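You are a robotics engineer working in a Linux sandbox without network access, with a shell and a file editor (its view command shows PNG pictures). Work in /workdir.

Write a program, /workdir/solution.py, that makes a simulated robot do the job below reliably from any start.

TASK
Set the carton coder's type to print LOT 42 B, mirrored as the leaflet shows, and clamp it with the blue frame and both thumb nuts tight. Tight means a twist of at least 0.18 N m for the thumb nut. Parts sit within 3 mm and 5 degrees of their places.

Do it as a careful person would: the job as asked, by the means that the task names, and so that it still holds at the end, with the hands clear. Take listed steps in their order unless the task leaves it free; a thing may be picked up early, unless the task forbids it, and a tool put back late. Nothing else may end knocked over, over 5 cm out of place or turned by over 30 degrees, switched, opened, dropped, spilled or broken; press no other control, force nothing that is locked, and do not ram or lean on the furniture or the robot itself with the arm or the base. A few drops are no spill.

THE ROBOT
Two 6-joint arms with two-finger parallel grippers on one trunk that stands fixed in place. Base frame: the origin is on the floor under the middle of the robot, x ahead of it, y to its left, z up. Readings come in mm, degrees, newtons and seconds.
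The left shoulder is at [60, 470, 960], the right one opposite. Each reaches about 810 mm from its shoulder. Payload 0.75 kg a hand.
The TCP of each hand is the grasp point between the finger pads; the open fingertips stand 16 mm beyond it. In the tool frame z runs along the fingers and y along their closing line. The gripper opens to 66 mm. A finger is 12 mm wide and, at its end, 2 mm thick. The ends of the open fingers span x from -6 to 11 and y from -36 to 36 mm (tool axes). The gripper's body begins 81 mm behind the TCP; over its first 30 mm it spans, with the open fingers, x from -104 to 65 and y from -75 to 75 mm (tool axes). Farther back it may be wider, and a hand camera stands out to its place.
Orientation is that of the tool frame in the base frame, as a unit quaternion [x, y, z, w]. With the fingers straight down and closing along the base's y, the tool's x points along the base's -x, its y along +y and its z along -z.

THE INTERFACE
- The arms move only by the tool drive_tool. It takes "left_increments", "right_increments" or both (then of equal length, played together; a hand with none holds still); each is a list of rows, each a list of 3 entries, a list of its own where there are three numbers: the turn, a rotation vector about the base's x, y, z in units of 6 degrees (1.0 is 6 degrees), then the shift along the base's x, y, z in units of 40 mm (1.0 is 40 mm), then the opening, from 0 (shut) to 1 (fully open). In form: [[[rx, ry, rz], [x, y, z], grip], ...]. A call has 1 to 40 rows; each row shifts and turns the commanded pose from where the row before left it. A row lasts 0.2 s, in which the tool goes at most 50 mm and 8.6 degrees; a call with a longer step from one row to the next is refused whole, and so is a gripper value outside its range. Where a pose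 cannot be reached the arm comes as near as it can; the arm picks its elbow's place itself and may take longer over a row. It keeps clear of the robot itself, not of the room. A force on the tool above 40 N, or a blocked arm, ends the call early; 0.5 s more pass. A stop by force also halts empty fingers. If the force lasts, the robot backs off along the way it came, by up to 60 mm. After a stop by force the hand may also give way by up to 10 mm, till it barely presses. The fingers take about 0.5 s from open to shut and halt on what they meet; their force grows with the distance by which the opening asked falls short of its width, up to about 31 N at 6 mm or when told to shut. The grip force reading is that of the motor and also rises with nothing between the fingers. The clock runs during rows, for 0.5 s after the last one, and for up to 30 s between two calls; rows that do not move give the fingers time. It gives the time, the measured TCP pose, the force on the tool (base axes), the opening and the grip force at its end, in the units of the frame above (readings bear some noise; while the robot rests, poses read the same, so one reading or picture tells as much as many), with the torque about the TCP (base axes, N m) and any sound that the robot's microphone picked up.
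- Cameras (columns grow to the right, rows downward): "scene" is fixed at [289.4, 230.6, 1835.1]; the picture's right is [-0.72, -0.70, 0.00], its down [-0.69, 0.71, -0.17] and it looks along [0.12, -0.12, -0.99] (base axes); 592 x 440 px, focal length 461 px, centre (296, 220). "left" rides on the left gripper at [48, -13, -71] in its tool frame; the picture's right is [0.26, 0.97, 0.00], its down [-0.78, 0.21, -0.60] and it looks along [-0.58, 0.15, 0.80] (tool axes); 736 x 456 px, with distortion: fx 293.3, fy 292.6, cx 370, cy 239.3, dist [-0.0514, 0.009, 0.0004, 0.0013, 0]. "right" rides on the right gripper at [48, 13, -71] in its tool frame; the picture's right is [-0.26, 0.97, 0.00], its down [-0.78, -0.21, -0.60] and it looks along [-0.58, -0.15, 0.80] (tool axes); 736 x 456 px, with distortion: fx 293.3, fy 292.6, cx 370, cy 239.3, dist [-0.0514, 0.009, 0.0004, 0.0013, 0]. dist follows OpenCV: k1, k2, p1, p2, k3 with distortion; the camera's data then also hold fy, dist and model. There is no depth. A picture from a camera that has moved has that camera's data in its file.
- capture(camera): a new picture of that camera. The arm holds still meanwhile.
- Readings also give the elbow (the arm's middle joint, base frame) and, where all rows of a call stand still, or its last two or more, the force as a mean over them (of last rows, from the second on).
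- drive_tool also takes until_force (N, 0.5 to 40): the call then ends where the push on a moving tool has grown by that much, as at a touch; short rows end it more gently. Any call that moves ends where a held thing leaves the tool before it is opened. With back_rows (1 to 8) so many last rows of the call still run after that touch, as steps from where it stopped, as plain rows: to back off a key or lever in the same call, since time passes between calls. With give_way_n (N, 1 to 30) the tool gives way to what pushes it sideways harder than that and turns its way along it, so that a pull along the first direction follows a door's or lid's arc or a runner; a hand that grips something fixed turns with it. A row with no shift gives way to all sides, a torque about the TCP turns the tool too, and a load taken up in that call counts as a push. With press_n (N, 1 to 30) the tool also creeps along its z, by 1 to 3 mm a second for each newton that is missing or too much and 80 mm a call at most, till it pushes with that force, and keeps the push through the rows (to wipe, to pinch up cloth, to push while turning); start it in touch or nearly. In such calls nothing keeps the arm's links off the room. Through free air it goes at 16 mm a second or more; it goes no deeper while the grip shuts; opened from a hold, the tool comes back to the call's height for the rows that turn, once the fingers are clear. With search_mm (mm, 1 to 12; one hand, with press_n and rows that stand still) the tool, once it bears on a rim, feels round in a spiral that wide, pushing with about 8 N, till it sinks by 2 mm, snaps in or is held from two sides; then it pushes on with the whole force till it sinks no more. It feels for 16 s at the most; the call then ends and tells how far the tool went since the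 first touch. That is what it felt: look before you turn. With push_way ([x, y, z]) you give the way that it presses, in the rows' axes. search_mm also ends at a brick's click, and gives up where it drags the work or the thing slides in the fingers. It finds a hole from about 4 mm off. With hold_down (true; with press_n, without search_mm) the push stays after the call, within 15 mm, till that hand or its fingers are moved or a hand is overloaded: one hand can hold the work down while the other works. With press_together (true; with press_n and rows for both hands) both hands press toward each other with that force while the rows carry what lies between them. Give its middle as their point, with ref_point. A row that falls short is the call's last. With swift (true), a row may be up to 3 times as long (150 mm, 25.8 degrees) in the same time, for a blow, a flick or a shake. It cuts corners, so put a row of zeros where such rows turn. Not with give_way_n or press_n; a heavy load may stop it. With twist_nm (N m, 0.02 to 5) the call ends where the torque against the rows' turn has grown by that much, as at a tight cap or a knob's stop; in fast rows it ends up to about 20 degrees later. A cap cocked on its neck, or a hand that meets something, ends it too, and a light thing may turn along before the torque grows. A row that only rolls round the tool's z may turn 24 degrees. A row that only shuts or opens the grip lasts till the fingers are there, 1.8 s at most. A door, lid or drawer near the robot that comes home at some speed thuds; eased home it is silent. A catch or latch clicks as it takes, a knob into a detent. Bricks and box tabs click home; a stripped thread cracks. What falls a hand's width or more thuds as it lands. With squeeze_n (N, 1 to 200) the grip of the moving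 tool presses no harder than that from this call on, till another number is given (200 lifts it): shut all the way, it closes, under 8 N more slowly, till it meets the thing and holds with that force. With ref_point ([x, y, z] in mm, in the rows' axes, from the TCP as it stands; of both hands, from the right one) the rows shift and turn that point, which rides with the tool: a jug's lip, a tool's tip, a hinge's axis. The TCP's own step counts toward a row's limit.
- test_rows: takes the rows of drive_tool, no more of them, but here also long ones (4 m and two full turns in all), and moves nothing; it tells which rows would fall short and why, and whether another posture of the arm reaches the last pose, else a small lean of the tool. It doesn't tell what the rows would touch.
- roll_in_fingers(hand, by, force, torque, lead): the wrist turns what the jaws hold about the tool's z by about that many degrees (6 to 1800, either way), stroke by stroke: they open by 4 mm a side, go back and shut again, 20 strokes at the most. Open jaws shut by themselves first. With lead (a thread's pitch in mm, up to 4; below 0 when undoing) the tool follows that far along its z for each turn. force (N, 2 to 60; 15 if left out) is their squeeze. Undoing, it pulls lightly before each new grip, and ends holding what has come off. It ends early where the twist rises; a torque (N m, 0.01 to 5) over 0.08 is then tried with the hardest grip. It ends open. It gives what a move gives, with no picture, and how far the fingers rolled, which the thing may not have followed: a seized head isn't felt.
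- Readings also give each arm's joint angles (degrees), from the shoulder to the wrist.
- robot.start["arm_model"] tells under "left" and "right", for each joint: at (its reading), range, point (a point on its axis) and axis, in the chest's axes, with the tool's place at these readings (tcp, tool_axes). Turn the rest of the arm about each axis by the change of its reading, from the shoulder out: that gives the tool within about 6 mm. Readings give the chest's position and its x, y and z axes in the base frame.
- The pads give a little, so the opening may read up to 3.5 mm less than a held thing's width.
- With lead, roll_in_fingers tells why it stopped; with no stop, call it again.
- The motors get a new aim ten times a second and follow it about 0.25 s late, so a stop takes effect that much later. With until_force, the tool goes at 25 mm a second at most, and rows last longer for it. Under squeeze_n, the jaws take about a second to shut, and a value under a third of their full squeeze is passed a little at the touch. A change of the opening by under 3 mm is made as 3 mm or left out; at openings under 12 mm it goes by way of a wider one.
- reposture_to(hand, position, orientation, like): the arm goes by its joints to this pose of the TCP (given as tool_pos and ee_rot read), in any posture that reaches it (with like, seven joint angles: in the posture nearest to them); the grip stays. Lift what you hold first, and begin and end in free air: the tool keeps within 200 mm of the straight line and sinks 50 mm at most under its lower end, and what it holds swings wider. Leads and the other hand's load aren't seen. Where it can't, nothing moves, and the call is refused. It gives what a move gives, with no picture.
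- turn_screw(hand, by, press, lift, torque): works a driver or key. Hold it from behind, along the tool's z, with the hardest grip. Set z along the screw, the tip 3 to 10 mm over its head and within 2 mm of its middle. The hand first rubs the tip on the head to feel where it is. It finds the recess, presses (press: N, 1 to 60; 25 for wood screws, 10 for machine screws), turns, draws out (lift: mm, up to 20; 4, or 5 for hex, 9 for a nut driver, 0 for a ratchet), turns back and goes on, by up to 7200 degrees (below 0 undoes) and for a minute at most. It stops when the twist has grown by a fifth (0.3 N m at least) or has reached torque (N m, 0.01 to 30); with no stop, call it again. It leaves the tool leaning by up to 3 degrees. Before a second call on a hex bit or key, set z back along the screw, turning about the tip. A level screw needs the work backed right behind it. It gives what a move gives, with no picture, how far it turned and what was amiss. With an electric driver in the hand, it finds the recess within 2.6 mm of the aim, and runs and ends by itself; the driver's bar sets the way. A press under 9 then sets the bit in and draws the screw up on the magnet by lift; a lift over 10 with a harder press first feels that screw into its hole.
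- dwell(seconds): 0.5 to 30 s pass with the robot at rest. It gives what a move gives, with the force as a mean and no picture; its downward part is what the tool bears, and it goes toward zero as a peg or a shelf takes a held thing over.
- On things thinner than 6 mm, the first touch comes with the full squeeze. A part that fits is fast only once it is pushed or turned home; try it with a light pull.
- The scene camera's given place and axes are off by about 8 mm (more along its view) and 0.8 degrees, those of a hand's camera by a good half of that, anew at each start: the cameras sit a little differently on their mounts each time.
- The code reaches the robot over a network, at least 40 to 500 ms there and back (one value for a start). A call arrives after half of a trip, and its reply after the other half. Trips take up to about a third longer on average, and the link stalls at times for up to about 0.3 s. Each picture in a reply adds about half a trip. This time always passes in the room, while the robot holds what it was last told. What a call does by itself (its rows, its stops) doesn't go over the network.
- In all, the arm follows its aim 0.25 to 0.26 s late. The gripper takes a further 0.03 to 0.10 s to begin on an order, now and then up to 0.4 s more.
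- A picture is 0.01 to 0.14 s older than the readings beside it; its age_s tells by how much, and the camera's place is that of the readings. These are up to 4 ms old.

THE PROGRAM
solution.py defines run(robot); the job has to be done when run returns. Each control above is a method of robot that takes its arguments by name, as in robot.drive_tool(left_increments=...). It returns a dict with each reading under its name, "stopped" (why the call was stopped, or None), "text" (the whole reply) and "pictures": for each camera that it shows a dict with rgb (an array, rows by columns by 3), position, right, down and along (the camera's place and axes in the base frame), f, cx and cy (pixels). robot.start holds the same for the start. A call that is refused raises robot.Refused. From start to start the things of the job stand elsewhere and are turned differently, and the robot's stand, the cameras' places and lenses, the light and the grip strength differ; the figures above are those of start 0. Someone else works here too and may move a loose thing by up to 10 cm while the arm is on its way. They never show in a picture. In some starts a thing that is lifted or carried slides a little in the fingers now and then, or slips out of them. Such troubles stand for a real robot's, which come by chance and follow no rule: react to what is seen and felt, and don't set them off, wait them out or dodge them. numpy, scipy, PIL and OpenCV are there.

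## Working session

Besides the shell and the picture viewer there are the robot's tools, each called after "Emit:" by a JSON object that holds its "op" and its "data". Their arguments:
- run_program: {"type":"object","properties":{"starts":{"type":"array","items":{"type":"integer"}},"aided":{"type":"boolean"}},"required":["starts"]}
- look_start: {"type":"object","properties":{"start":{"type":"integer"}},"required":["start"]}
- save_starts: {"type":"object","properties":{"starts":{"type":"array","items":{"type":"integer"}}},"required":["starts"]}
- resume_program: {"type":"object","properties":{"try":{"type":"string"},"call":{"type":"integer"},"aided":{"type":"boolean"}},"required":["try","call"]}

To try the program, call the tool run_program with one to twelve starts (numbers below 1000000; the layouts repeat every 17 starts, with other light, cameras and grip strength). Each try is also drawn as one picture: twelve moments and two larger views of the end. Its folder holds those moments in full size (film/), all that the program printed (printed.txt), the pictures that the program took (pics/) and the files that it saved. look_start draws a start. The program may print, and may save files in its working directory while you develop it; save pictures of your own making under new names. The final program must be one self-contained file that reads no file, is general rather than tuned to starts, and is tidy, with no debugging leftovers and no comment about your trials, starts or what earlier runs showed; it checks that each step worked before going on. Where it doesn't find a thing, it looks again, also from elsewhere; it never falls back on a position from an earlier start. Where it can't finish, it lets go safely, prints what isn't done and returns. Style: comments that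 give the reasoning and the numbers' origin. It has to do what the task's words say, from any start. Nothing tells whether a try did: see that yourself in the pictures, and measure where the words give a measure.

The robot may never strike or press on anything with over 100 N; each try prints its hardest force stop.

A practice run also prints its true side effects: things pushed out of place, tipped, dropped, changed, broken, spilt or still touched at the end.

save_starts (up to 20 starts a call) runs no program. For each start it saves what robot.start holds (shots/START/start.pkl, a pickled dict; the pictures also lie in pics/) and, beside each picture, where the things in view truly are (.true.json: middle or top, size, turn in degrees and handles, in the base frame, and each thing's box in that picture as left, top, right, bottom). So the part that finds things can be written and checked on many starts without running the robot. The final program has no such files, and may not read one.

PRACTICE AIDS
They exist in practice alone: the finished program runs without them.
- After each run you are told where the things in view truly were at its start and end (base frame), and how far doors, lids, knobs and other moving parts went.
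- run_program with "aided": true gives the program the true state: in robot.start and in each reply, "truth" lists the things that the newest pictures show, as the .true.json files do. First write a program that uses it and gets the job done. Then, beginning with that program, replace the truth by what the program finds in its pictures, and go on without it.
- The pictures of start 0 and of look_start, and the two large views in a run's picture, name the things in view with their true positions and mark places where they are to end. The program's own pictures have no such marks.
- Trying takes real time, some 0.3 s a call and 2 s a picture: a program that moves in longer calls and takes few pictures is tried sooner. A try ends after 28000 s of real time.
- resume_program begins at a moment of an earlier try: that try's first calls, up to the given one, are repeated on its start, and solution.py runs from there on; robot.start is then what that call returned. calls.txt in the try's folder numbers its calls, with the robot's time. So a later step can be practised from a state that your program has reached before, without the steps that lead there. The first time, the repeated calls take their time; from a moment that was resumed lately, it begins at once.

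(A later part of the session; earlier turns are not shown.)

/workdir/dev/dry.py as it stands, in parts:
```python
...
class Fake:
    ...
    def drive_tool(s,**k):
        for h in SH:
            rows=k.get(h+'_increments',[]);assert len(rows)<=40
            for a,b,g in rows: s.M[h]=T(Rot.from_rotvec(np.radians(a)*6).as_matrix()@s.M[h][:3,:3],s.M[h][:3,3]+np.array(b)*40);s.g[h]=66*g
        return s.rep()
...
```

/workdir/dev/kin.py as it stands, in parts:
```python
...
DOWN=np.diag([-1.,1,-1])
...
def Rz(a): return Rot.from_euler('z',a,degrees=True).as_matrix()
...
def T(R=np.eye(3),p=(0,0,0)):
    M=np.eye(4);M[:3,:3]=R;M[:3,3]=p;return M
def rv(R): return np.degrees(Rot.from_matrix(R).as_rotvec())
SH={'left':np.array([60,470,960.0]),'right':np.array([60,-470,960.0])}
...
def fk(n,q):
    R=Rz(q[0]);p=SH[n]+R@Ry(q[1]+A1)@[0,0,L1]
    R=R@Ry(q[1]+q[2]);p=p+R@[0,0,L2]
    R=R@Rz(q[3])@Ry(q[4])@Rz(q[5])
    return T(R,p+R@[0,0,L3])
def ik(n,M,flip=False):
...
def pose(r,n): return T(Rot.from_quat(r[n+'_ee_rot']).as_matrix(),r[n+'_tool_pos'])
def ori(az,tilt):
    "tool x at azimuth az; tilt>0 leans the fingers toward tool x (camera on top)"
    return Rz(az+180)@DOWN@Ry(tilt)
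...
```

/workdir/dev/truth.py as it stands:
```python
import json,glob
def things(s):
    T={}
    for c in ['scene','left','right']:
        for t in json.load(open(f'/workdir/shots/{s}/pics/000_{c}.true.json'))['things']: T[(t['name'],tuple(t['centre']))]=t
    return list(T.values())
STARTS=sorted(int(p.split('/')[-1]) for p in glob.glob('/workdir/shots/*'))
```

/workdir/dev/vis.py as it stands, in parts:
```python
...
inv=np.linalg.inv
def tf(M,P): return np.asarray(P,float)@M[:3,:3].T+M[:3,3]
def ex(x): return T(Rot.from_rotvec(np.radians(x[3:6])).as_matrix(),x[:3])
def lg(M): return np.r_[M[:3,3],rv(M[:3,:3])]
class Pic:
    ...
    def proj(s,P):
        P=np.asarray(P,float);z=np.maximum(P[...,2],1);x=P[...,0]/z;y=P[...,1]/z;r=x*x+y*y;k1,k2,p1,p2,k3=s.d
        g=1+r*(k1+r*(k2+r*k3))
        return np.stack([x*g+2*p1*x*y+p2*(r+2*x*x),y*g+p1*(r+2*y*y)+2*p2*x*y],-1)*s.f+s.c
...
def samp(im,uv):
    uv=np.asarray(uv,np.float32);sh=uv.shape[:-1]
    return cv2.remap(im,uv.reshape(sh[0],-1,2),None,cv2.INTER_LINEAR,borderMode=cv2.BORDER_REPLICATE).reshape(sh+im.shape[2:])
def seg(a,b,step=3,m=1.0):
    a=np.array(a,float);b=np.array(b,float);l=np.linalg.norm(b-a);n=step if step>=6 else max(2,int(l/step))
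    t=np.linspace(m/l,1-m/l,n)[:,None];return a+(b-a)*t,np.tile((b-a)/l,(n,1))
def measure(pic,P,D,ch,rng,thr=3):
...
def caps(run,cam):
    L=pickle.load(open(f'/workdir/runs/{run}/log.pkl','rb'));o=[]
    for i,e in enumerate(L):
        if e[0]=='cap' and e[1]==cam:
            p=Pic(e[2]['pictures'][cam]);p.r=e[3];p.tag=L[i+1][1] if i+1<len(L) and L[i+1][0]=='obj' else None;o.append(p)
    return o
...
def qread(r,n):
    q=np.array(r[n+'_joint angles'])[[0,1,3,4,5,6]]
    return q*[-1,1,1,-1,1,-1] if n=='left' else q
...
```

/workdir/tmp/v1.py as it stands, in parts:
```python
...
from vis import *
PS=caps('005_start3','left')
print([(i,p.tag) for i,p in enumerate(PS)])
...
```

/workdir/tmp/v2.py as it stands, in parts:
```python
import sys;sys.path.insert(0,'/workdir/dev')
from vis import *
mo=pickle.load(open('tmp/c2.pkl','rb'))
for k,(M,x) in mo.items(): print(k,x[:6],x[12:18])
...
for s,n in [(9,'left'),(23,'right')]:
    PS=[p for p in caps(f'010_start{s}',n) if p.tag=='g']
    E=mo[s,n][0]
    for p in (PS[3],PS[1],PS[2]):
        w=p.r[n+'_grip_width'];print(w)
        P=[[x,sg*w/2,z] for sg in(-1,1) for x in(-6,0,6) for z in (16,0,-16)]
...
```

View /workdir/tmp/a.png

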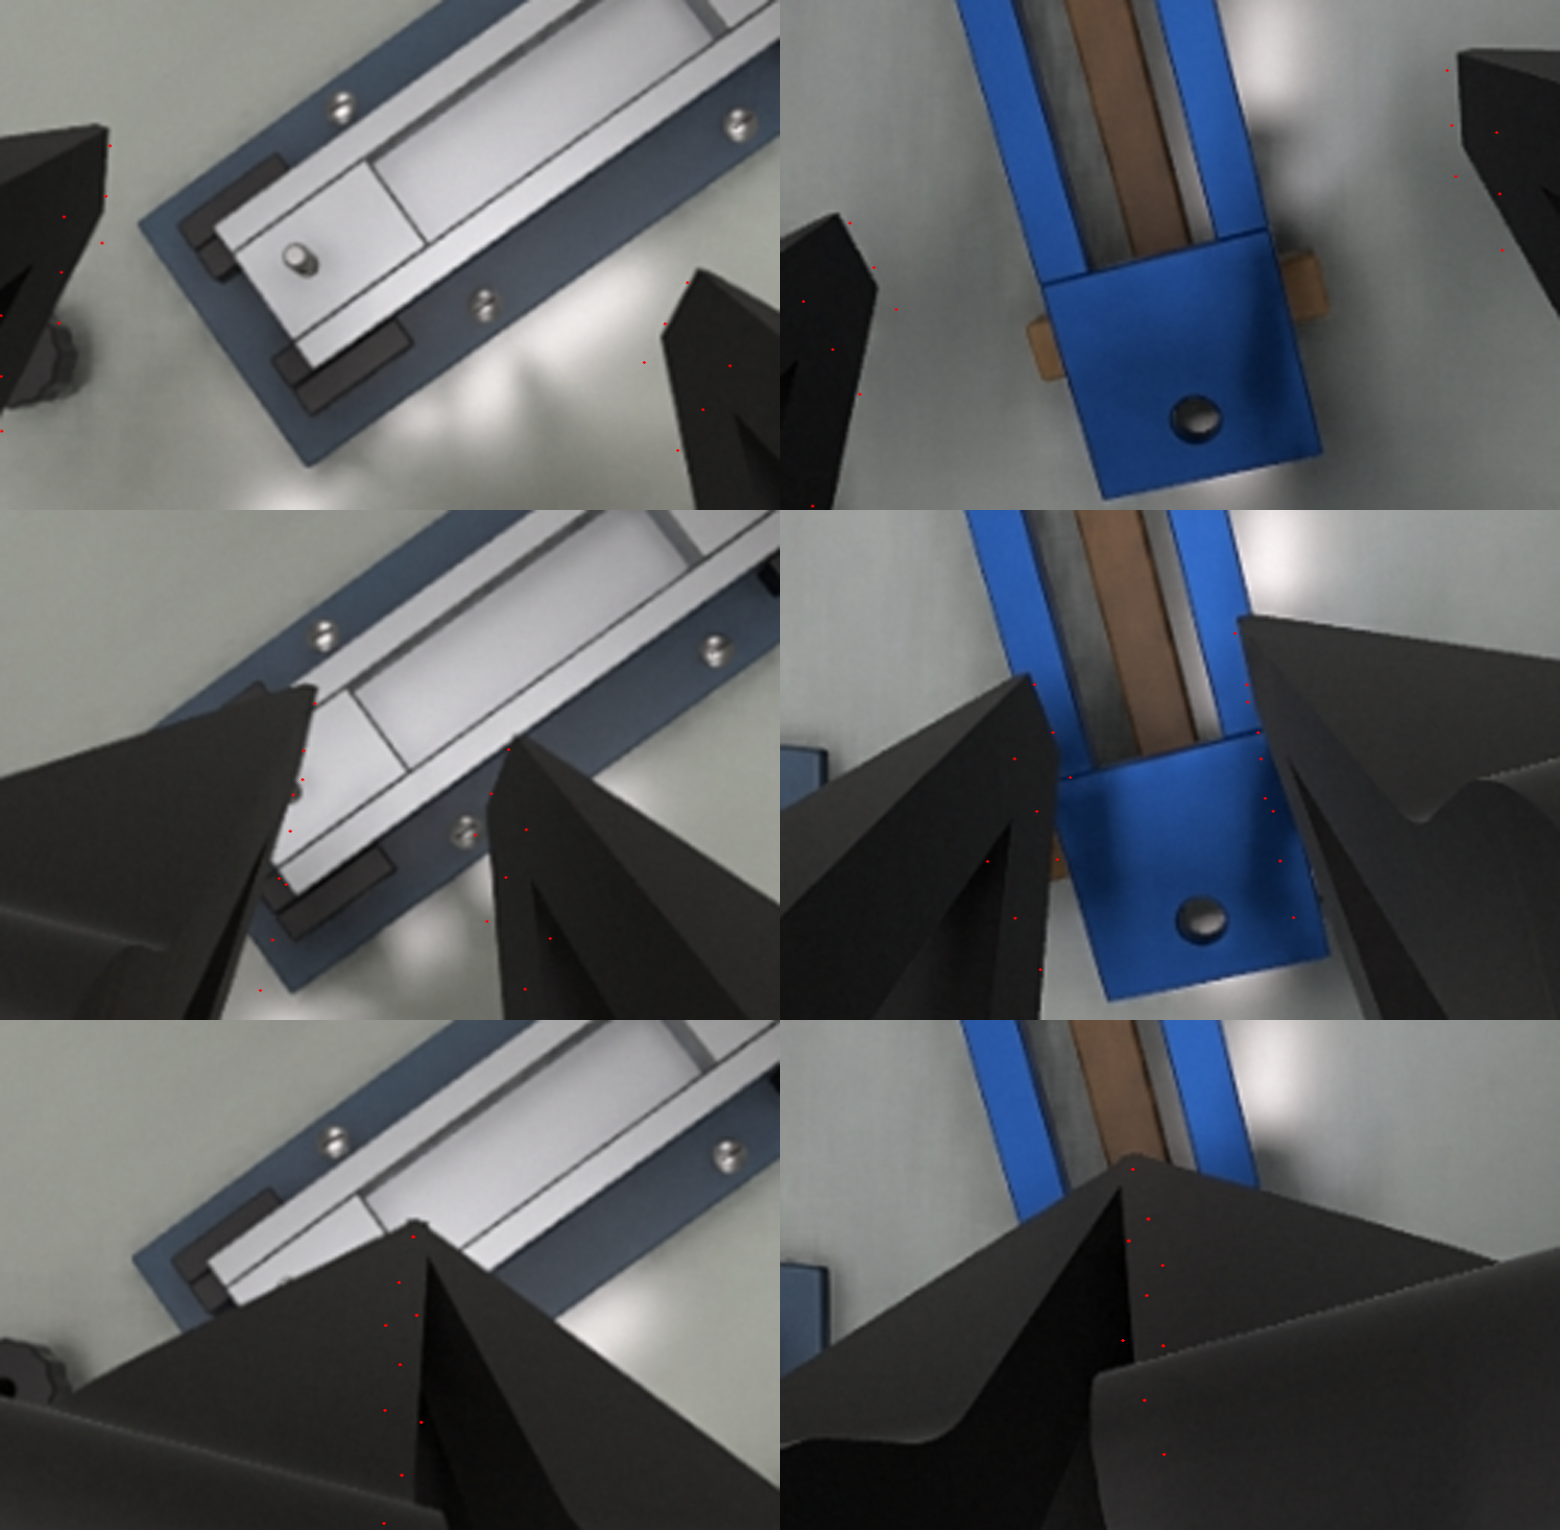

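```bash
cd /workdir && cat > tmp/f1.py <<'E'
import sys;sys.path.insert(0,'/workdir/dev')
from vis import *
mo=pickle.load(open('tmp/c2.pkl','rb'))
D=[]
for s,n in [(9,'left'),(23,'right'),(9,'right'),(23,'left')]:
    PS=[p for p in caps(f'010_start{s}',n) if p.tag=='g']
    for p in (PS[3],PS[0],PS[1]):
        p.ch['k']=-p.im.max(2);D.append(((s,n),p,p.r[n+'_grip_width']))
PS=caps('005_start3','right')
for p in PS[:2]: p.ch['k']=-p.im.max(2);D.append(((3,'right'),p,66))
def lines(g,w,sg):
    A=g[0:3];B=g[3:6];A2=np.r_[g[6:8],15];C=np.r_[g[8:10],-14];B2=np.r_[g[10:12],14];Dd=np.r_[g[12:14],-25]
    o=[]
    for a,b in((C,A2),(A,B),(B2,Dd)):
        P,T_=seg(a,b,8,1.0);P=(P+[0,w/2,0])*[1,sg,1];o.append((P,T_*[1,sg,1]*sg))
    return o
g0=np.array([8,.4,16,-2,.3,16,8,2,14,14,-2,.3,-8,.5]);g=g0.copy()
man={(0,-1):[[(97,125),(0,143)],[(108,128),(103,210)],[(103,210),(0,415)]],(0,1):[[(705,269),(780,312)],[(698,268),(662,338)],[(662,338),(697,510)]],
(3,-1):[[(50,215),(0,238)],[(58,213),(98,290)],[(98,290),(52,510)]],(3,1):[[(690,49),(780,54)],[(678,52),(682,147)],[(682,147),(780,318)]],
(2,-1):[[(305,176),(0,268)],[],[]],(2,1):[[(523,225),(780,400)],[(515,225),(487,305)],[(487,305),(503,510)]]}
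def res(g):
    o=[]
    for (i,sg),L in man.items():
        k,p,w=D[i]
        for (P,_),u in zip(lines(g,w,sg),L):
            if not u: continue
            uv=p.proj(tf(inv(mo[k][0]),P[[0,-1]]));t=uv[1]-uv[0];t/=np.linalg.norm(t)
            u=(np.array(u)+.5)/3-.5+[240,120];o+=list((u-uv[0])@[t[1],-t[0]])
    return np.r_[o,(g-g0)*np.r_[[1]*6,[.05]*8]]
g=least_squares(res,g).x;print(g)
keys=list(mo);dx=np.zeros((5,6))
for rng in (5,3,2,2):
    ms=[]
    for k,p,w in D:
        M=inv(mo[k][0]@ex(dx[keys.index(k)]))
        for sg in(-1,1):
            for j,(P,T_) in enumerate(lines(g,w,sg)):
                if w<50 and j>0 and sg*mo[k][0][1,3]>0: continue
                ms.append((k,p,w,sg,j)+measure(p,tf(M,P),T_@M[:3,:3].T,'k',rng,8))
    def res(x):
        o=[]
        for k,p,w,sg,j,uv,n,ok in ms:
            M=inv(mo[k][0]@ex(x[14:].reshape(5,6)[keys.index(k)]))
            o.append(((p.proj(tf(M,lines(x,w,sg)[j][0]))-uv)*n).sum(1)[ok])
        return np.r_[np.concatenate(o),(x[14:].reshape(5,6)*[1,1,1,3,3,3]).ravel(),(x[:14]-g)*.1,(x[[0,3]]-[8,-2])]
    r=least_squares(res,np.r_[g,dx.ravel()],loss='soft_l1',f_scale=.4);g=r.x[:14];dx=r.x[14:].reshape(5,6);print(g,np.median(abs(r.fun)),len(r.fun))
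print(dx)
E
python3 tmp/f1.py
```

```text
[  7.98   0.64  16.2   -1.99   0.5   15.67   8.02   1.81  13.36  15.53  -2.65   0.52 -16.89   4.5 ]
[  8.02  -0.09  14.9   -1.99  -0.27  14.46   8.42   1.97  14.23  14.64  -1.32  -0.21 -15.78   3.88] 0.09354390513036825 580
[  8.    -0.12  14.91  -2.    -0.2   14.53   8.47   1.91  14.22  14.72  -1.32  -0.18 -15.77   3.9 ] 0.09067997865450655 578
[  8.    -0.09  14.97  -2.    -0.24  14.46   8.47   1.91  14.22  14.73  -1.29  -0.2  -15.74   3.89] 0.08748425360654032 577
[  8.    -0.1   14.94  -2.    -0.22  14.5    8.48   1.89  14.21  14.74  -1.3   -0.2  -15.74   3.89] 0.09250191635521628 577
[[ 0.22  0.54 -0.71 -0.05 -0.24  0.24]
 [ 0.05 -0.   -0.3   0.02  0.03  0.15]
 [ 0.09  0.09  0.1   0.01 -0.16 -0.01]
 [-0.02 -0.04  0.13  0.    0.04  0.08]
 [-0.47 -0.88  0.96 -0.08 -0.04  0.01]]
```

```bash
cd /workdir && cat > tmp/k1.py <<'E'
import sys;sys.path.insert(0,'/workdir/dev')
from vis import *
def jac(n,q):
    M=fk(n,q);o=[]
    for i in range(6):
        N=fk(n,q+np.eye(6)[i]*1e-3);o.append(np.r_[(N-M)[:3,3]/1000/np.radians(1e-3),rv(N[:3,:3]@M[:3,:3].T)/1e-3])
    return np.array(o)
for run in ['010_start9','010_start23','005_start3']:
  L=pickle.load(open(f'runs/{run}/log.pkl','rb'))
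  for n in ('left','right'):
    A=[];B=[]
    for e in L:
        if e[0]=='go' and e[1]==n:
            q=qread(e[3],n);A.append(ik(n,e[2])-q);B.append(-jac(n,q)@np.r_[e[3][n+'_ft_force'],e[3][n+'_wrist_torque']])
    A=np.array(A);B=np.array(B);k=np.abs(A).max(1)<6;A=A[k];B=B[k]
    print(run,n,len(A))
    for j in range(6):
        c=np.polyfit(A[:,j],B[:,j],1);print('  J%d kp %.0f zero %.2f res %.2f Nm; lag pct'%(j+1,c[0]*57.3,-c[1]/c[0],np.std(np.polyval(c,A[:,j])-B[:,j])),np.percentile(A[:,j],[5,25,50,75,95]),'tq',np.percentile(B[:,j],[5,50,95]))
E
python3 tmp/k1.py; cat > tmp/k2.py <<'E'
import sys;sys.path.insert(0,'/workdir/dev')
from vis import *
from truth import *
D={}
for s in STARTS:
    t=things(s);h=[a for a in t if a['name']=='type holder']
    if not h: continue
    H=T(Rz(h[0]['yaw']),h[0]['centre'])@T(p=[-45,0,-22])
    for a in t: D.setdefault(a['name'],[]).append(np.r_[tf(inv(H),a['centre']),a['size'],a['centre']])
for k,v in sorted(D.items()):
    v=np.array(v);print(k,len(v),'x',np.percentile(v[:,0],[0,50,100]).round(),'y',np.percentile(v[:,1],[0,50,100]).round(),'z',np.median(v[:,2]).round(),'size',np.median(v[:,3:6],0))
E
python3 tmp/k2.py
```

```text
010_start9 left 58
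  J1 kp 30 zero -0.26 res 0.78 Nm; lag pct [-0.22 -0.16 -0.    0.1   0.2 ] tq [-1.31  0.18  1.35]
  J2 kp -33 zero -2.36 res 0.86 Nm; lag pct [-2.18 -1.81 -1.25 -0.32  0.05] tq [-2.13 -0.92  1.01]
  J3 kp 150 zero 0.39 res 2.13 Nm; lag pct [-0.74 -0.06  0.37  0.89  1.36] tq [-3.74  1.08  3.6 ]
  J4 kp 2 zero 0.04 res 0.12 Nm; lag pct [-0.9  -0.18  0.06  0.44  1.01] tq [-0.19 -0.02  0.25]
  J5 kp 0 zero -34.97 res 2.29 Nm; lag pct [-1.94 -1.53 -1.24 -1.02 -0.68] tq [-3.09  0.9   3.02]
  J6 kp 0 zero -5.99 res 0.06 Nm; lag pct [-1.23 -0.52 -0.15  0.17  0.7 ] tq [-0.08  0.05  0.11]
010_start9 right 79
  J1 kp 48 zero -0.16 res 0.46 Nm; lag pct [-0.42 -0.3  -0.09  0.1   0.29] tq [-0.69 -0.02  0.96]
  J2 kp -4 zero -5.67 res 0.80 Nm; lag pct [-2.03 -1.28 -0.53  0.02  0.88] tq [-1.59 -0.3   0.88]
  J3 kp 109 zero 0.64 res 2.07 Nm; lag pct [-0.49  0.02  0.59  1.14  1.45] tq [-3.16  0.6   3.08]
  J4 kp -1 zero -0.71 res 0.14 Nm; lag pct [-0.97 -0.38 -0.1   0.2   0.63] tq [-0.27 -0.    0.23]
  J5 kp -66 zero -1.65 res 1.81 Nm; lag pct [-2.22 -1.86 -1.55 -1.33 -0.84] tq [-2.71  0.16  2.49]
  J6 kp 2 zero -0.87 res 0.05 Nm; lag pct [-0.41  0.16  0.52  0.84  1.29] tq [-0.06  0.05  0.11]
010_start23 left 58
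  J1 kp 32 zero -0.47 res 0.74 Nm; lag pct [-0.37 -0.29 -0.09  0.05  0.42] tq [-0.83  0.17  1.33]
  J2 kp -34 zero -2.46 res 0.87 Nm; lag pct [-2.66 -1.94 -1.72 -0.82  0.13] tq [-2.04 -0.74  1.18]
  J3 kp 67 zero 1.23 res 2.87 Nm; lag pct [-0.8   0.68  1.    1.79  2.71] tq [-3.92  0.86  3.84]
  J4 kp 2 zero -0.37 res 0.17 Nm; lag pct [-0.94 -0.28  0.2   0.54  1.22] tq [-0.24  0.02  0.3 ]
  J5 kp 25 zero -1.29 res 2.56 Nm; lag pct [-2.45 -2.04 -1.6  -1.19 -0.76] tq [-3.38  0.93  3.4 ]
  J6 kp -0 zero 614.52 res 0.07 Nm; lag pct [-1.07 -0.67  0.04  0.47  0.91] tq [-0.12  0.08  0.13]
010_start23 right 75
  J1 kp 53 zero -0.09 res 0.58 Nm; lag pct [-0.28 -0.08  0.05  0.15  0.31] tq [-0.8   0.08  1.02]
  J2 kp -21 zero -2.13 res 0.89 Nm; lag pct [-1.93 -1.39 -0.41  0.04  0.55] tq [-1.99 -0.42  1.01]
  J3 kp 105 zero 0.36 res 2.32 Nm; lag pct [-1.15 -0.37  0.03  0.77  1.62] tq [-3.66 -1.53  3.36]
  J4 kp 3 zero -0.51 res 0.17 Nm; lag pct [-0.7  -0.25 -0.02  0.2   0.5 ] tq [-0.29  0.03  0.23]
  J5 kp -79 zero -1.60 res 2.12 Nm; lag pct [-2.06 -1.73 -1.33 -0.97 -0.47] tq [-3.1  -1.2   2.87]
  J6 kp 6 zero 0.22 res 0.06 Nm; lag pct [-0.27  0.38  0.79  1.08  1.5 ] tq [-0.11  0.08  0.12]
005_start3 left 77
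  J1 kp 63 zero -0.43 res 0.45 Nm; lag pct [-0.8  -0.65 -0.41 -0.1   0.05] tq [-0.71 -0.02  1.04]
  J2 kp -9 zero -3.76 res 0.72 Nm; lag pct [-1.8  -1.39 -0.5  -0.11  0.21] tq [-1.69 -0.59  0.97]
  J3 kp 112 zero 0.53 res 2.39 Nm; lag pct [-0.61 -0.13  0.09  0.62  1.14] tq [-3.76 -2.01  3.03]
  J4 kp -0 zero 6.50 res 0.16 Nm; lag pct [-1.27 -0.29  0.02  0.51  1.27] tq [-0.25  0.02  0.25]
  J5 kp 13 zero 0.91 res 1.84 Nm; lag pct [-2.27 -1.58 -1.02 -0.75 -0.51] tq [-2.83 -1.12  2.12]
  J6 kp 3 zero -0.43 res 0.09 Nm; lag pct [-1.64 -0.64 -0.05  0.37  1.53] tq [-0.14  0.05  0.16]
005_start3 right 277
  J1 kp 32 zero -0.23 res 0.44 Nm; lag pct [-0.35  0.05  0.05  0.05  0.35] tq [-0.62  0.16  0.85]
  J2 kp 63 zero -0.36 res 0.76 Nm; lag pct [-1.56 -1.07 -1.07 -0.27  0.29] tq [-2.03 -0.63  1.35]
  J3 kp 19 zero -0.62 res 1.53 Nm; lag pct [-0.25 -0.15 -0.05  0.25  0.65] tq [-2.5   0.13  2.61]
  J4 kp 0 zero -10.16 res 0.15 Nm; lag pct [-0.    0.33  0.53  0.63  0.93] tq [-0.2   0.03  0.29]
  J5 kp 104 zero -1.51 res 0.94 Nm; lag pct [-1.85 -1.5  -1.25 -1.05 -0.85] tq [-1.64  0.31  2.01]
  J6 kp 3 zero -0.63 res 0.06 Nm; lag pct [-0.96 -0.74 -0.54 -0.44  0.35] tq [-0.09  0.    0.12]Traceback (most recent call last):
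  File "/workdir/tmp/k2.py", line 9, in <module>
    for a in t: D.setdefault(a['name'],[]).append(np.r_[tf(inv(H),a['centre']),a['size'],a['centre']])
                                                                               ~^^^^^^^^
KeyError: 'size'
```

```bash
cd /workdir && python3 -c "
import json;d=json.load(open('shots/5/pics/000_scene.true.json'));print([t for t in d['things'] if 'letter b' in t['name'] or 'holder' in t['name'] or 'nut' in t['name']]);print([k for k in d])"; sed -i "s/a\['size'\]/[a.get(k,0) for k in ('length','width','height')]/" tmp/k2.py; python3 tmp/k2.py
```

```text
[{'name': 'letter b type block', 'centre': [355.0, 372.0, 770.0], 'size': [18.0, 24.0, 27.0], 'yaw': 160.0, 'tilt': 100, 'foot_top_z': [756.0, 785.0], 'box': [324, 352, 335, 367]}, {'name': 'thumb nut', 'centre': [416.0, 401.0, 772.0], 'size': [26.0, 26.0, 24.0], 'yaw': 51.0, 'tilt': 0, 'foot_top_z': [760.0, 784.0], 'box': [303, 380, 316, 394]}, {'name': 'thumb nut', 'centre': [548.0, 206.0, 772.0], 'size': [26.0, 26.0, 24.0], 'yaw': -97.0, 'tilt': 0, 'foot_top_z': [760.0, 784.0], 'box': [205, 320, 218, 333]}, {'name': 'type holder', 'centre': [515.0, 3.0, 781.0], 'size': [256.0, 42.0, 36.0], 'yaw': -86.0, 'tilt': 0, 'foot_top_z': [764.0, 799.0], 'box': [161, 188, 225, 291]}]
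['time_s', 'things']
clamp frame 116 x [142. 191. 237.] y [-170. -132.  -84.] z 15.0 size [0. 0. 0.]
empty sweet box 1 x [118. 118. 118.] y [311. 311. 311.] z 33.0 size [0. 0. 0.]
figure four type block 116 x [-226. -162.   92.] y [-199.  -71.   44.] z 14.0 size [0. 0. 0.]
figure one type block 115 x [-135. -115.  -95.] y [-136. -136. -118.] z 22.0 size [0. 0. 0.]
figure seven type block 116 x [-45. -24.  -4.] y [-136. -135. -118.] z 22.0 size [0. 0. 0.]
figure two type block 116 x [-354. -167.   76.] y [-194.  -39.   47.] z 14.0 size [0. 0. 0.]
frame rest 114 x [142. 191. 237.] y [-170. -132.  -84.] z 6.0 size [0. 0. 0.]
leaflet 88 x [362. 363. 364.] y [45. 50. 51.] z 133.0 size [0. 0. 0.]
letter a type block 114 x [-251. -230. -209.] y [-137. -136. -117.] z 22.0 size [0. 0. 0.]
letter b type block 116 x [-376. -179.  105.] y [-207.  -86.   51.] z 14.0 size [0. 0. 0.]
marker cap 70 x [-255. -255. -253.] y [105. 107. 111.] z 8.0 size [0. 0. 0.]
marker pen 70 x [-204. -203. -201.] y [114. 115. 119.] z 9.0 size [0. 0. 0.]
packing slip 8 x [-292. -291. -120.] y [220. 238. 239.] z 0.0 size [0. 0. 0.]
rear open box left dust flap 1 x [194. 194. 194.] y [319. 319. 319.] z 78.0 size [0. 0. 0.]
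rear open box lid 30 x [129. 129. 132.] y [233. 235. 235.] z 115.0 size [0. 0. 0.]
rear open box right dust flap 1 x [43. 43. 43.] y [297. 297. 297.] z 78.0 size [0. 0. 0.]
rear open box tuck flap 71 x [131. 132. 135.] y [214. 215. 216.] z 172.0 size [0. 0. 0.]
thumb nut 232 x [-363. -163.   97.] y [-204.  -67.   47.] z 12.0 size [0. 0. 0.]
type board 115 x [-151. -130. -110.] y [-137. -136. -117.] z 4.0 size [0. 0. 0.]
type holder 116 x [45. 45. 45.] y [-0.  0.  0.] z 22.0 size [0. 0. 0.]
word lot type block 116 x [-361. -225.   52.] y [-193.  -15.   49.] z 14.0 size [0. 0. 0.]
```

```bash
cd /workdir && cat > tmp/k2.py <<'E'
import sys;sys.path.insert(0,'/workdir/dev')
from vis import *
from truth import *
im=None;ims=[]
def ortho(s):
    st=pickle.load(open(f'shots/{s}/start.pkl','rb'));p=Pic(st['pictures']['scene'])
    t=things(s);h=[a for a in t if a['name']=='type holder'];H=T(Rz(h[0]['yaw']),h[0]['centre'])@T(p=[-45,0,-22])
    X,Y=np.meshgrid(np.arange(-500,500,1.),np.arange(400,-300,-1.))
    return samp(p.rgb,p.proj(tf(inv(p.C)@H,np.dstack([X,Y,0*X]))))[...,::-1].copy()
im=ortho(0)
for s in STARTS:
    t=things(s);h=[a for a in t if a['name']=='type holder']
    if not h: continue
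    H=T(Rz(h[0]['yaw']),h[0]['centre'])@T(p=[-45,0,-22])
    for a in t:
        if any(w in a['name'] for w in ['four','two','letter b','lot','nut','clamp']):
            p=tf(inv(H),a['centre']);cv2.circle(im,(int(p[0]+500),int(400-p[1])),3,(255,0,0) if 'nut' in a['name'] else (0,255,0) if 'clamp' in a['name'] else (0,0,255),-1)
            if a.get('tilt'): print(s,s%17,a['name'][:12],a['tilt'],p.round(),end='; ')
    for n in SH:
        p=tf(inv(H),SH[n]);cv2.circle(im,(int(p[0]*.5+500),int(400-p[1]*.5)),2,(0,255,255),-1)
cv2.imwrite('tmp/a.png',im)
E
python3 tmp/k2.py
```

```text
1 1 figure four  12 [ 23. -50.  16.]; 5 5 letter b typ 100 [-334. -134.   11.]; 6 6 figure two t 90 [-134.   -8.    8.]; 10 10 word lot typ 17 [  26. -106.   19.]; 14 14 word lot typ 7 [-120.   45.   15.]; 15 15 figure two t 90 [  63. -127.    7.]; 18 1 figure four  12 [ 23. -50.  16.]; 22 5 letter b typ 100 [-334. -134.   12.]; 23 6 figure two t 90 [-133.   -7.    8.]; 27 10 word lot typ 17 [  26. -106.   19.]; 31 14 word lot typ 7 [-120.   45.   16.]; 32 15 figure two t 90 [  63. -126.    8.]; 35 1 figure four  12 [ 22. -49.  16.]; 39 5 letter b typ 100 [-334. -134.   11.]; 40 6 figure two t 90 [-133.   -8.    7.]; 44 10 word lot typ 17 [  26. -105.   19.]; 48 14 word lot typ 7 [-120.   45.   16.]; 49 15 figure two t 90 [  63. -127.    7.]; 61 10 word lot typ 17 [  26. -106.   19.]; 95 10 word lot typ 17 [  25. -105.   19.]; 100 15 figure two t 90 [  63. -127.    7.]; 103 1 figure four  12 [ 23. -50.  16.]; 107 5 letter b typ 100 [-334. -134.   11.]; 108 6 figure two t 90 [-134.   -8.    8.]; 112 10 word lot typ 17 [  25. -105.   19.]; 116 14 word lot typ 7 [-118.   44.   16.]; 117 15 figure two t 90 [  63. -127.    7.]; 120 1 figure four  12 [ 23. -50.  16.]; 124 5 letter b typ 100 [-334.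 -134.   11.]; 125 6 figure two t 90 [-133.   -7.    7.]; 129 10 word lot typ 17 [  26. -105.   19.]; 133 14 word lot typ 7 [-120.   45.   16.]; 134 15 figure two t 90 [  63. -127.    7.]; 137 1 figure four  12 [ 23. -50.  16.]; 141 5 letter b typ 100 [-334. -134.   11.]; 142 6 figure two t 90 [-133.   -7.    7.]; 146 10 word lot typ 17 [  26. -106.   19.]; 150 14 word lot typ 7 [-118.   44.   16.]; 151 15 figure two t 90 [  63. -127.    7.]; 154 1 figure four  12 [ 23. -50.  16.]; 158 5 letter b typ 100 [-334. -134.   11.]; 159 6 figure two t 90 [-133.   -7.    8.]; 
```

View /workdir/tmp/a.png

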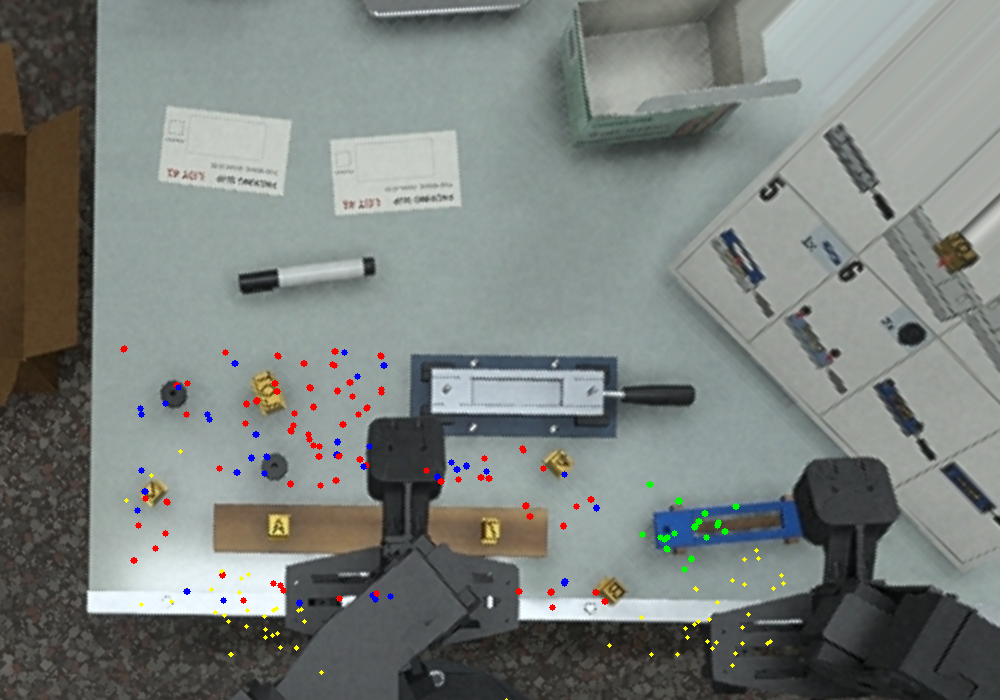

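```bash
cd /workdir && ls -la --time-style=full-iso runs/010_start9 runs/010_start23 | cut -c24-; ls -la --time-style=full-iso runs/010_start9/pics | sed -n '4p;$p' | cut -c24-; ls -la --time-style=full-iso runs/010_start23/pics | sed -n '4p;$p'| cut -c24-; tail -2 runs/010_start9/calls.txt | cut -c1-200; nproc
cat > tmp/k3.py <<'E'
import sys;sys.path.insert(0,'/workdir/dev')
from vis import *
L=pickle.load(open(f'runs/005_start3/log.pkl','rb'));n='right'
E=[e for e in L if e[0]=='go' and e[1]==n]
C=np.array([ik(n,e[2]) for e in E]);Q=np.array([qread(e[3],n) for e in E])
d=np.abs(np.diff(C,axis=0))
for j in range(6):
    k=np.where((d[:,j]>0.01)&(np.delete(d,j,1).max(1)<0.01))[0]+1
    print(j+1,' '.join('%.1f>%.1f'%(C[i,j]-C[k[0]-1,j],Q[i,j]-Q[k[0]-1,j]) for i in k))
E
python3 tmp/k3.py
```

```text
nt     4096 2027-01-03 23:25:14.955688107 +0000 .
nt     4096 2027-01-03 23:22:08.575680246 +0000 ..
nt     4239 1970-01-01 00:00:00.000000000 +0000 calls.txt
nt     4096 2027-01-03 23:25:14.935688106 +0000 film
nt  1344552 1970-01-01 00:00:00.000000000 +0000 film.png
nt 70091397 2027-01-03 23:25:07.007687772 +0000 log.pkl
nt    19213 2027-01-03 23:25:07.007687772 +0000 out.txt
nt     4096 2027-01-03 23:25:04.163099801 +0000 pics
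nt        0 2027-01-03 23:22:08.831243194 +0000 printed.txt
nt     1869 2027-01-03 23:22:08.583818967 +0000 solution.py



nt     4096 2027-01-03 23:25:05.967687728 +0000 .
nt     4096 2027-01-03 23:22:08.575680246 +0000 ..
nt     4326 1970-01-01 00:00:00.000000000 +0000 calls.txt
nt     4096 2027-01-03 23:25:05.935687727 +0000 film
nt  1299325 1970-01-01 00:00:00.000000000 +0000 film.png
nt 70109704 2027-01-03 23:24:57.871687386 +0000 log.pkl
nt    19584 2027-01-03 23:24:57.871687386 +0000 out.txt
nt     4096 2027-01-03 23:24:55.034233961 +0000 pics
nt        0 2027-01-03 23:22:08.276769667 +0000 printed.txt
nt     1869 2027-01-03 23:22:07.978518914 +0000 solution.py
t    273 1970-01-01 00:00:00.000000000 +0000 000_left.json
t 477256 1970-01-01 00:00:00.000000000 +0000 234_right.png
t    272 1970-01-01 00:00:00.000000000 +0000 000_left.json
t 379566 1970-01-01 00:00:00.000000000 +0000 231_right.png
205 203.1 s capture
206 207.1 s drive_tool
2
1 2.2>2.4 2.2>2.4 2.3>2.4 2.3>2.4 2.4>2.4 2.4>2.4 2.5>2.5 2.5>2.6 2.6>2.7 2.6>2.7 0.0>0.6 -0.0>0.6 -0.1>0.6 -0.1>0.6 -0.2>0.6 -0.2>0.5 -0.3>0.5 -0.3>0.4 -0.4>0.4 -0.4>0.3
2 0.1>0.0 0.1>0.0 0.1>0.1 0.2>0.1 0.2>0.2 0.3>0.3 0.3>0.4 0.4>0.5 0.4>0.5 -2.2>-0.4 -2.2>-0.5 -2.3>-0.5 -2.3>-0.5 -2.4>-0.5 -2.4>-0.5 -2.5>-0.6 -2.5>-0.6 -2.6>-0.6 -2.6>-0.6
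3 0.1>0.2 0.2>0.2 0.2>0.4 0.3>0.7 0.4>1.0 0.5>1.0 0.6>0.9 0.6>0.9 0.7>0.9 -1.9>-1.5 -2.0>-1.5 -2.0>-1.6 -2.1>-1.7 -2.2>-1.8 -2.3>-1.8 -2.4>-1.8 -2.4>-1.8 -2.5>-1.9 -2.6>-1.9
4 0.1>0.0 0.3>0.0 0.4>0.6 0.6>0.6 0.7>0.7 0.9>0.7 1.0>1.4 1.2>1.5 1.3>1.6 -1.3>-0.4 -1.4>-0.8 -1.6>-0.8 -1.7>-1.2 -1.9>-1.2 -2.0>-1.2 -2.2>-1.6 -2.3>-1.6 -2.5>-1.6 -2.6>-1.9
5 0.1>0.0 0.2>0.0 0.3>0.0 0.4>0.0 0.5>0.3 0.6>0.4 0.7>0.4 0.8>0.4 0.9>0.6 -1.7>-1.4 -1.8>-1.4 -1.9>-1.4 -2.0>-1.4 -2.1>-2.4 -2.2>-2.5 -2.3>-2.5 -2.4>-2.5 -2.5>-2.4 -2.6>-2.4
6 0.2>0.0 0.4>0.1 0.6>0.1 0.8>0.7 1.0>0.7 1.2>0.7 1.4>1.3 1.6>1.3 1.8>1.9 -0.8>-0.2 -1.0>-0.5 -1.2>-0.5 -1.4>-0.7 -1.6>-1.0 -1.8>-1.0 -2.0>-1.2 -2.2>-1.4 -2.4>-1.6 -2.6>-1.7
```

```bash
cd /workdir && cat > solution.py <<'E'
import sys;sys.path.insert(0,'/workdir/dev')
from vis import *
def run(robot):
    rng=np.random.default_rng(1);out=[]
    n='right'
    r=robot.reposture_to(hand='left',position=[300,400,1050],orientation=[0,1,0,0])
    M=T(DOWN,[330,-150,1040])
    r=robot.reposture_to(hand=n,position=list(M[:3,3]),orientation=[0,1,0,0]);print(r['time'],[l for l in r['text'].split('\n') if not l.startswith(('left','right','chest'))])
    S={'c':ik(n,M)};print(S['c']-qread(r,n))
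    def send(qs):
        Ms=[fk(n,q) for q in [S['c']]+list(qs)]
        r=robot.drive_tool(right_increments=[[list(rv(b[:3,:3]@a[:3,:3].T)/6),list((b-a)[:3,3]/40),1] for a,b in zip(Ms,Ms[1:])])
        S['c']=qs[-1];S['q']=ik(n,pose(r,n));S['M']=pose(r,n);S['r']=r
    def go(q,k=None):
        k=k or int(np.ceil(np.abs(q-S['c']).sum()/5))+1
        send([S['c']+(q-S['c'])*(i+1)/k for i in range(k)])
    for i in range(6):
        while 1:
            M=T(ori(rng.uniform(70,150),rng.uniform(0,35)),[rng.uniform(430,530),rng.uniform(-100,0),rng.uniform(880,900)]);q=ik(n,M)
            if q is not None and q[2]>38: break
        go(q)
        for mode in range(4):
            c=q.copy()
            for it in range(4):
                if mode==0:
                    d=np.array([1,2.5,2,2,2,2.]);send([c-d,c-d,c-d*.5,c-d*.2,c])
                if mode==1:
                    d=np.array([.7,1.8,1,1.2,1.2,1.4]);send([c+d*(-1)**k*(1-k/10) for k in range(11)])
                if mode==2: go(c,2)
                if mode==3:
                    d=np.array([.7,1.8,1,1.2,1.2,1.4]);send([c+d*np.cos(k*np.pi/2)*(1-k/14) for k in range(15)])
                e=lg(S['M'])[:3]-M[:3,3];out.append((i,mode,it,q,c.copy(),S['q'],e,qread(S['r'],n)));c=c+q-S['q']
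    pickle.dump(out,open('o.pkl','wb'))
E
```

```text
(no output)
```

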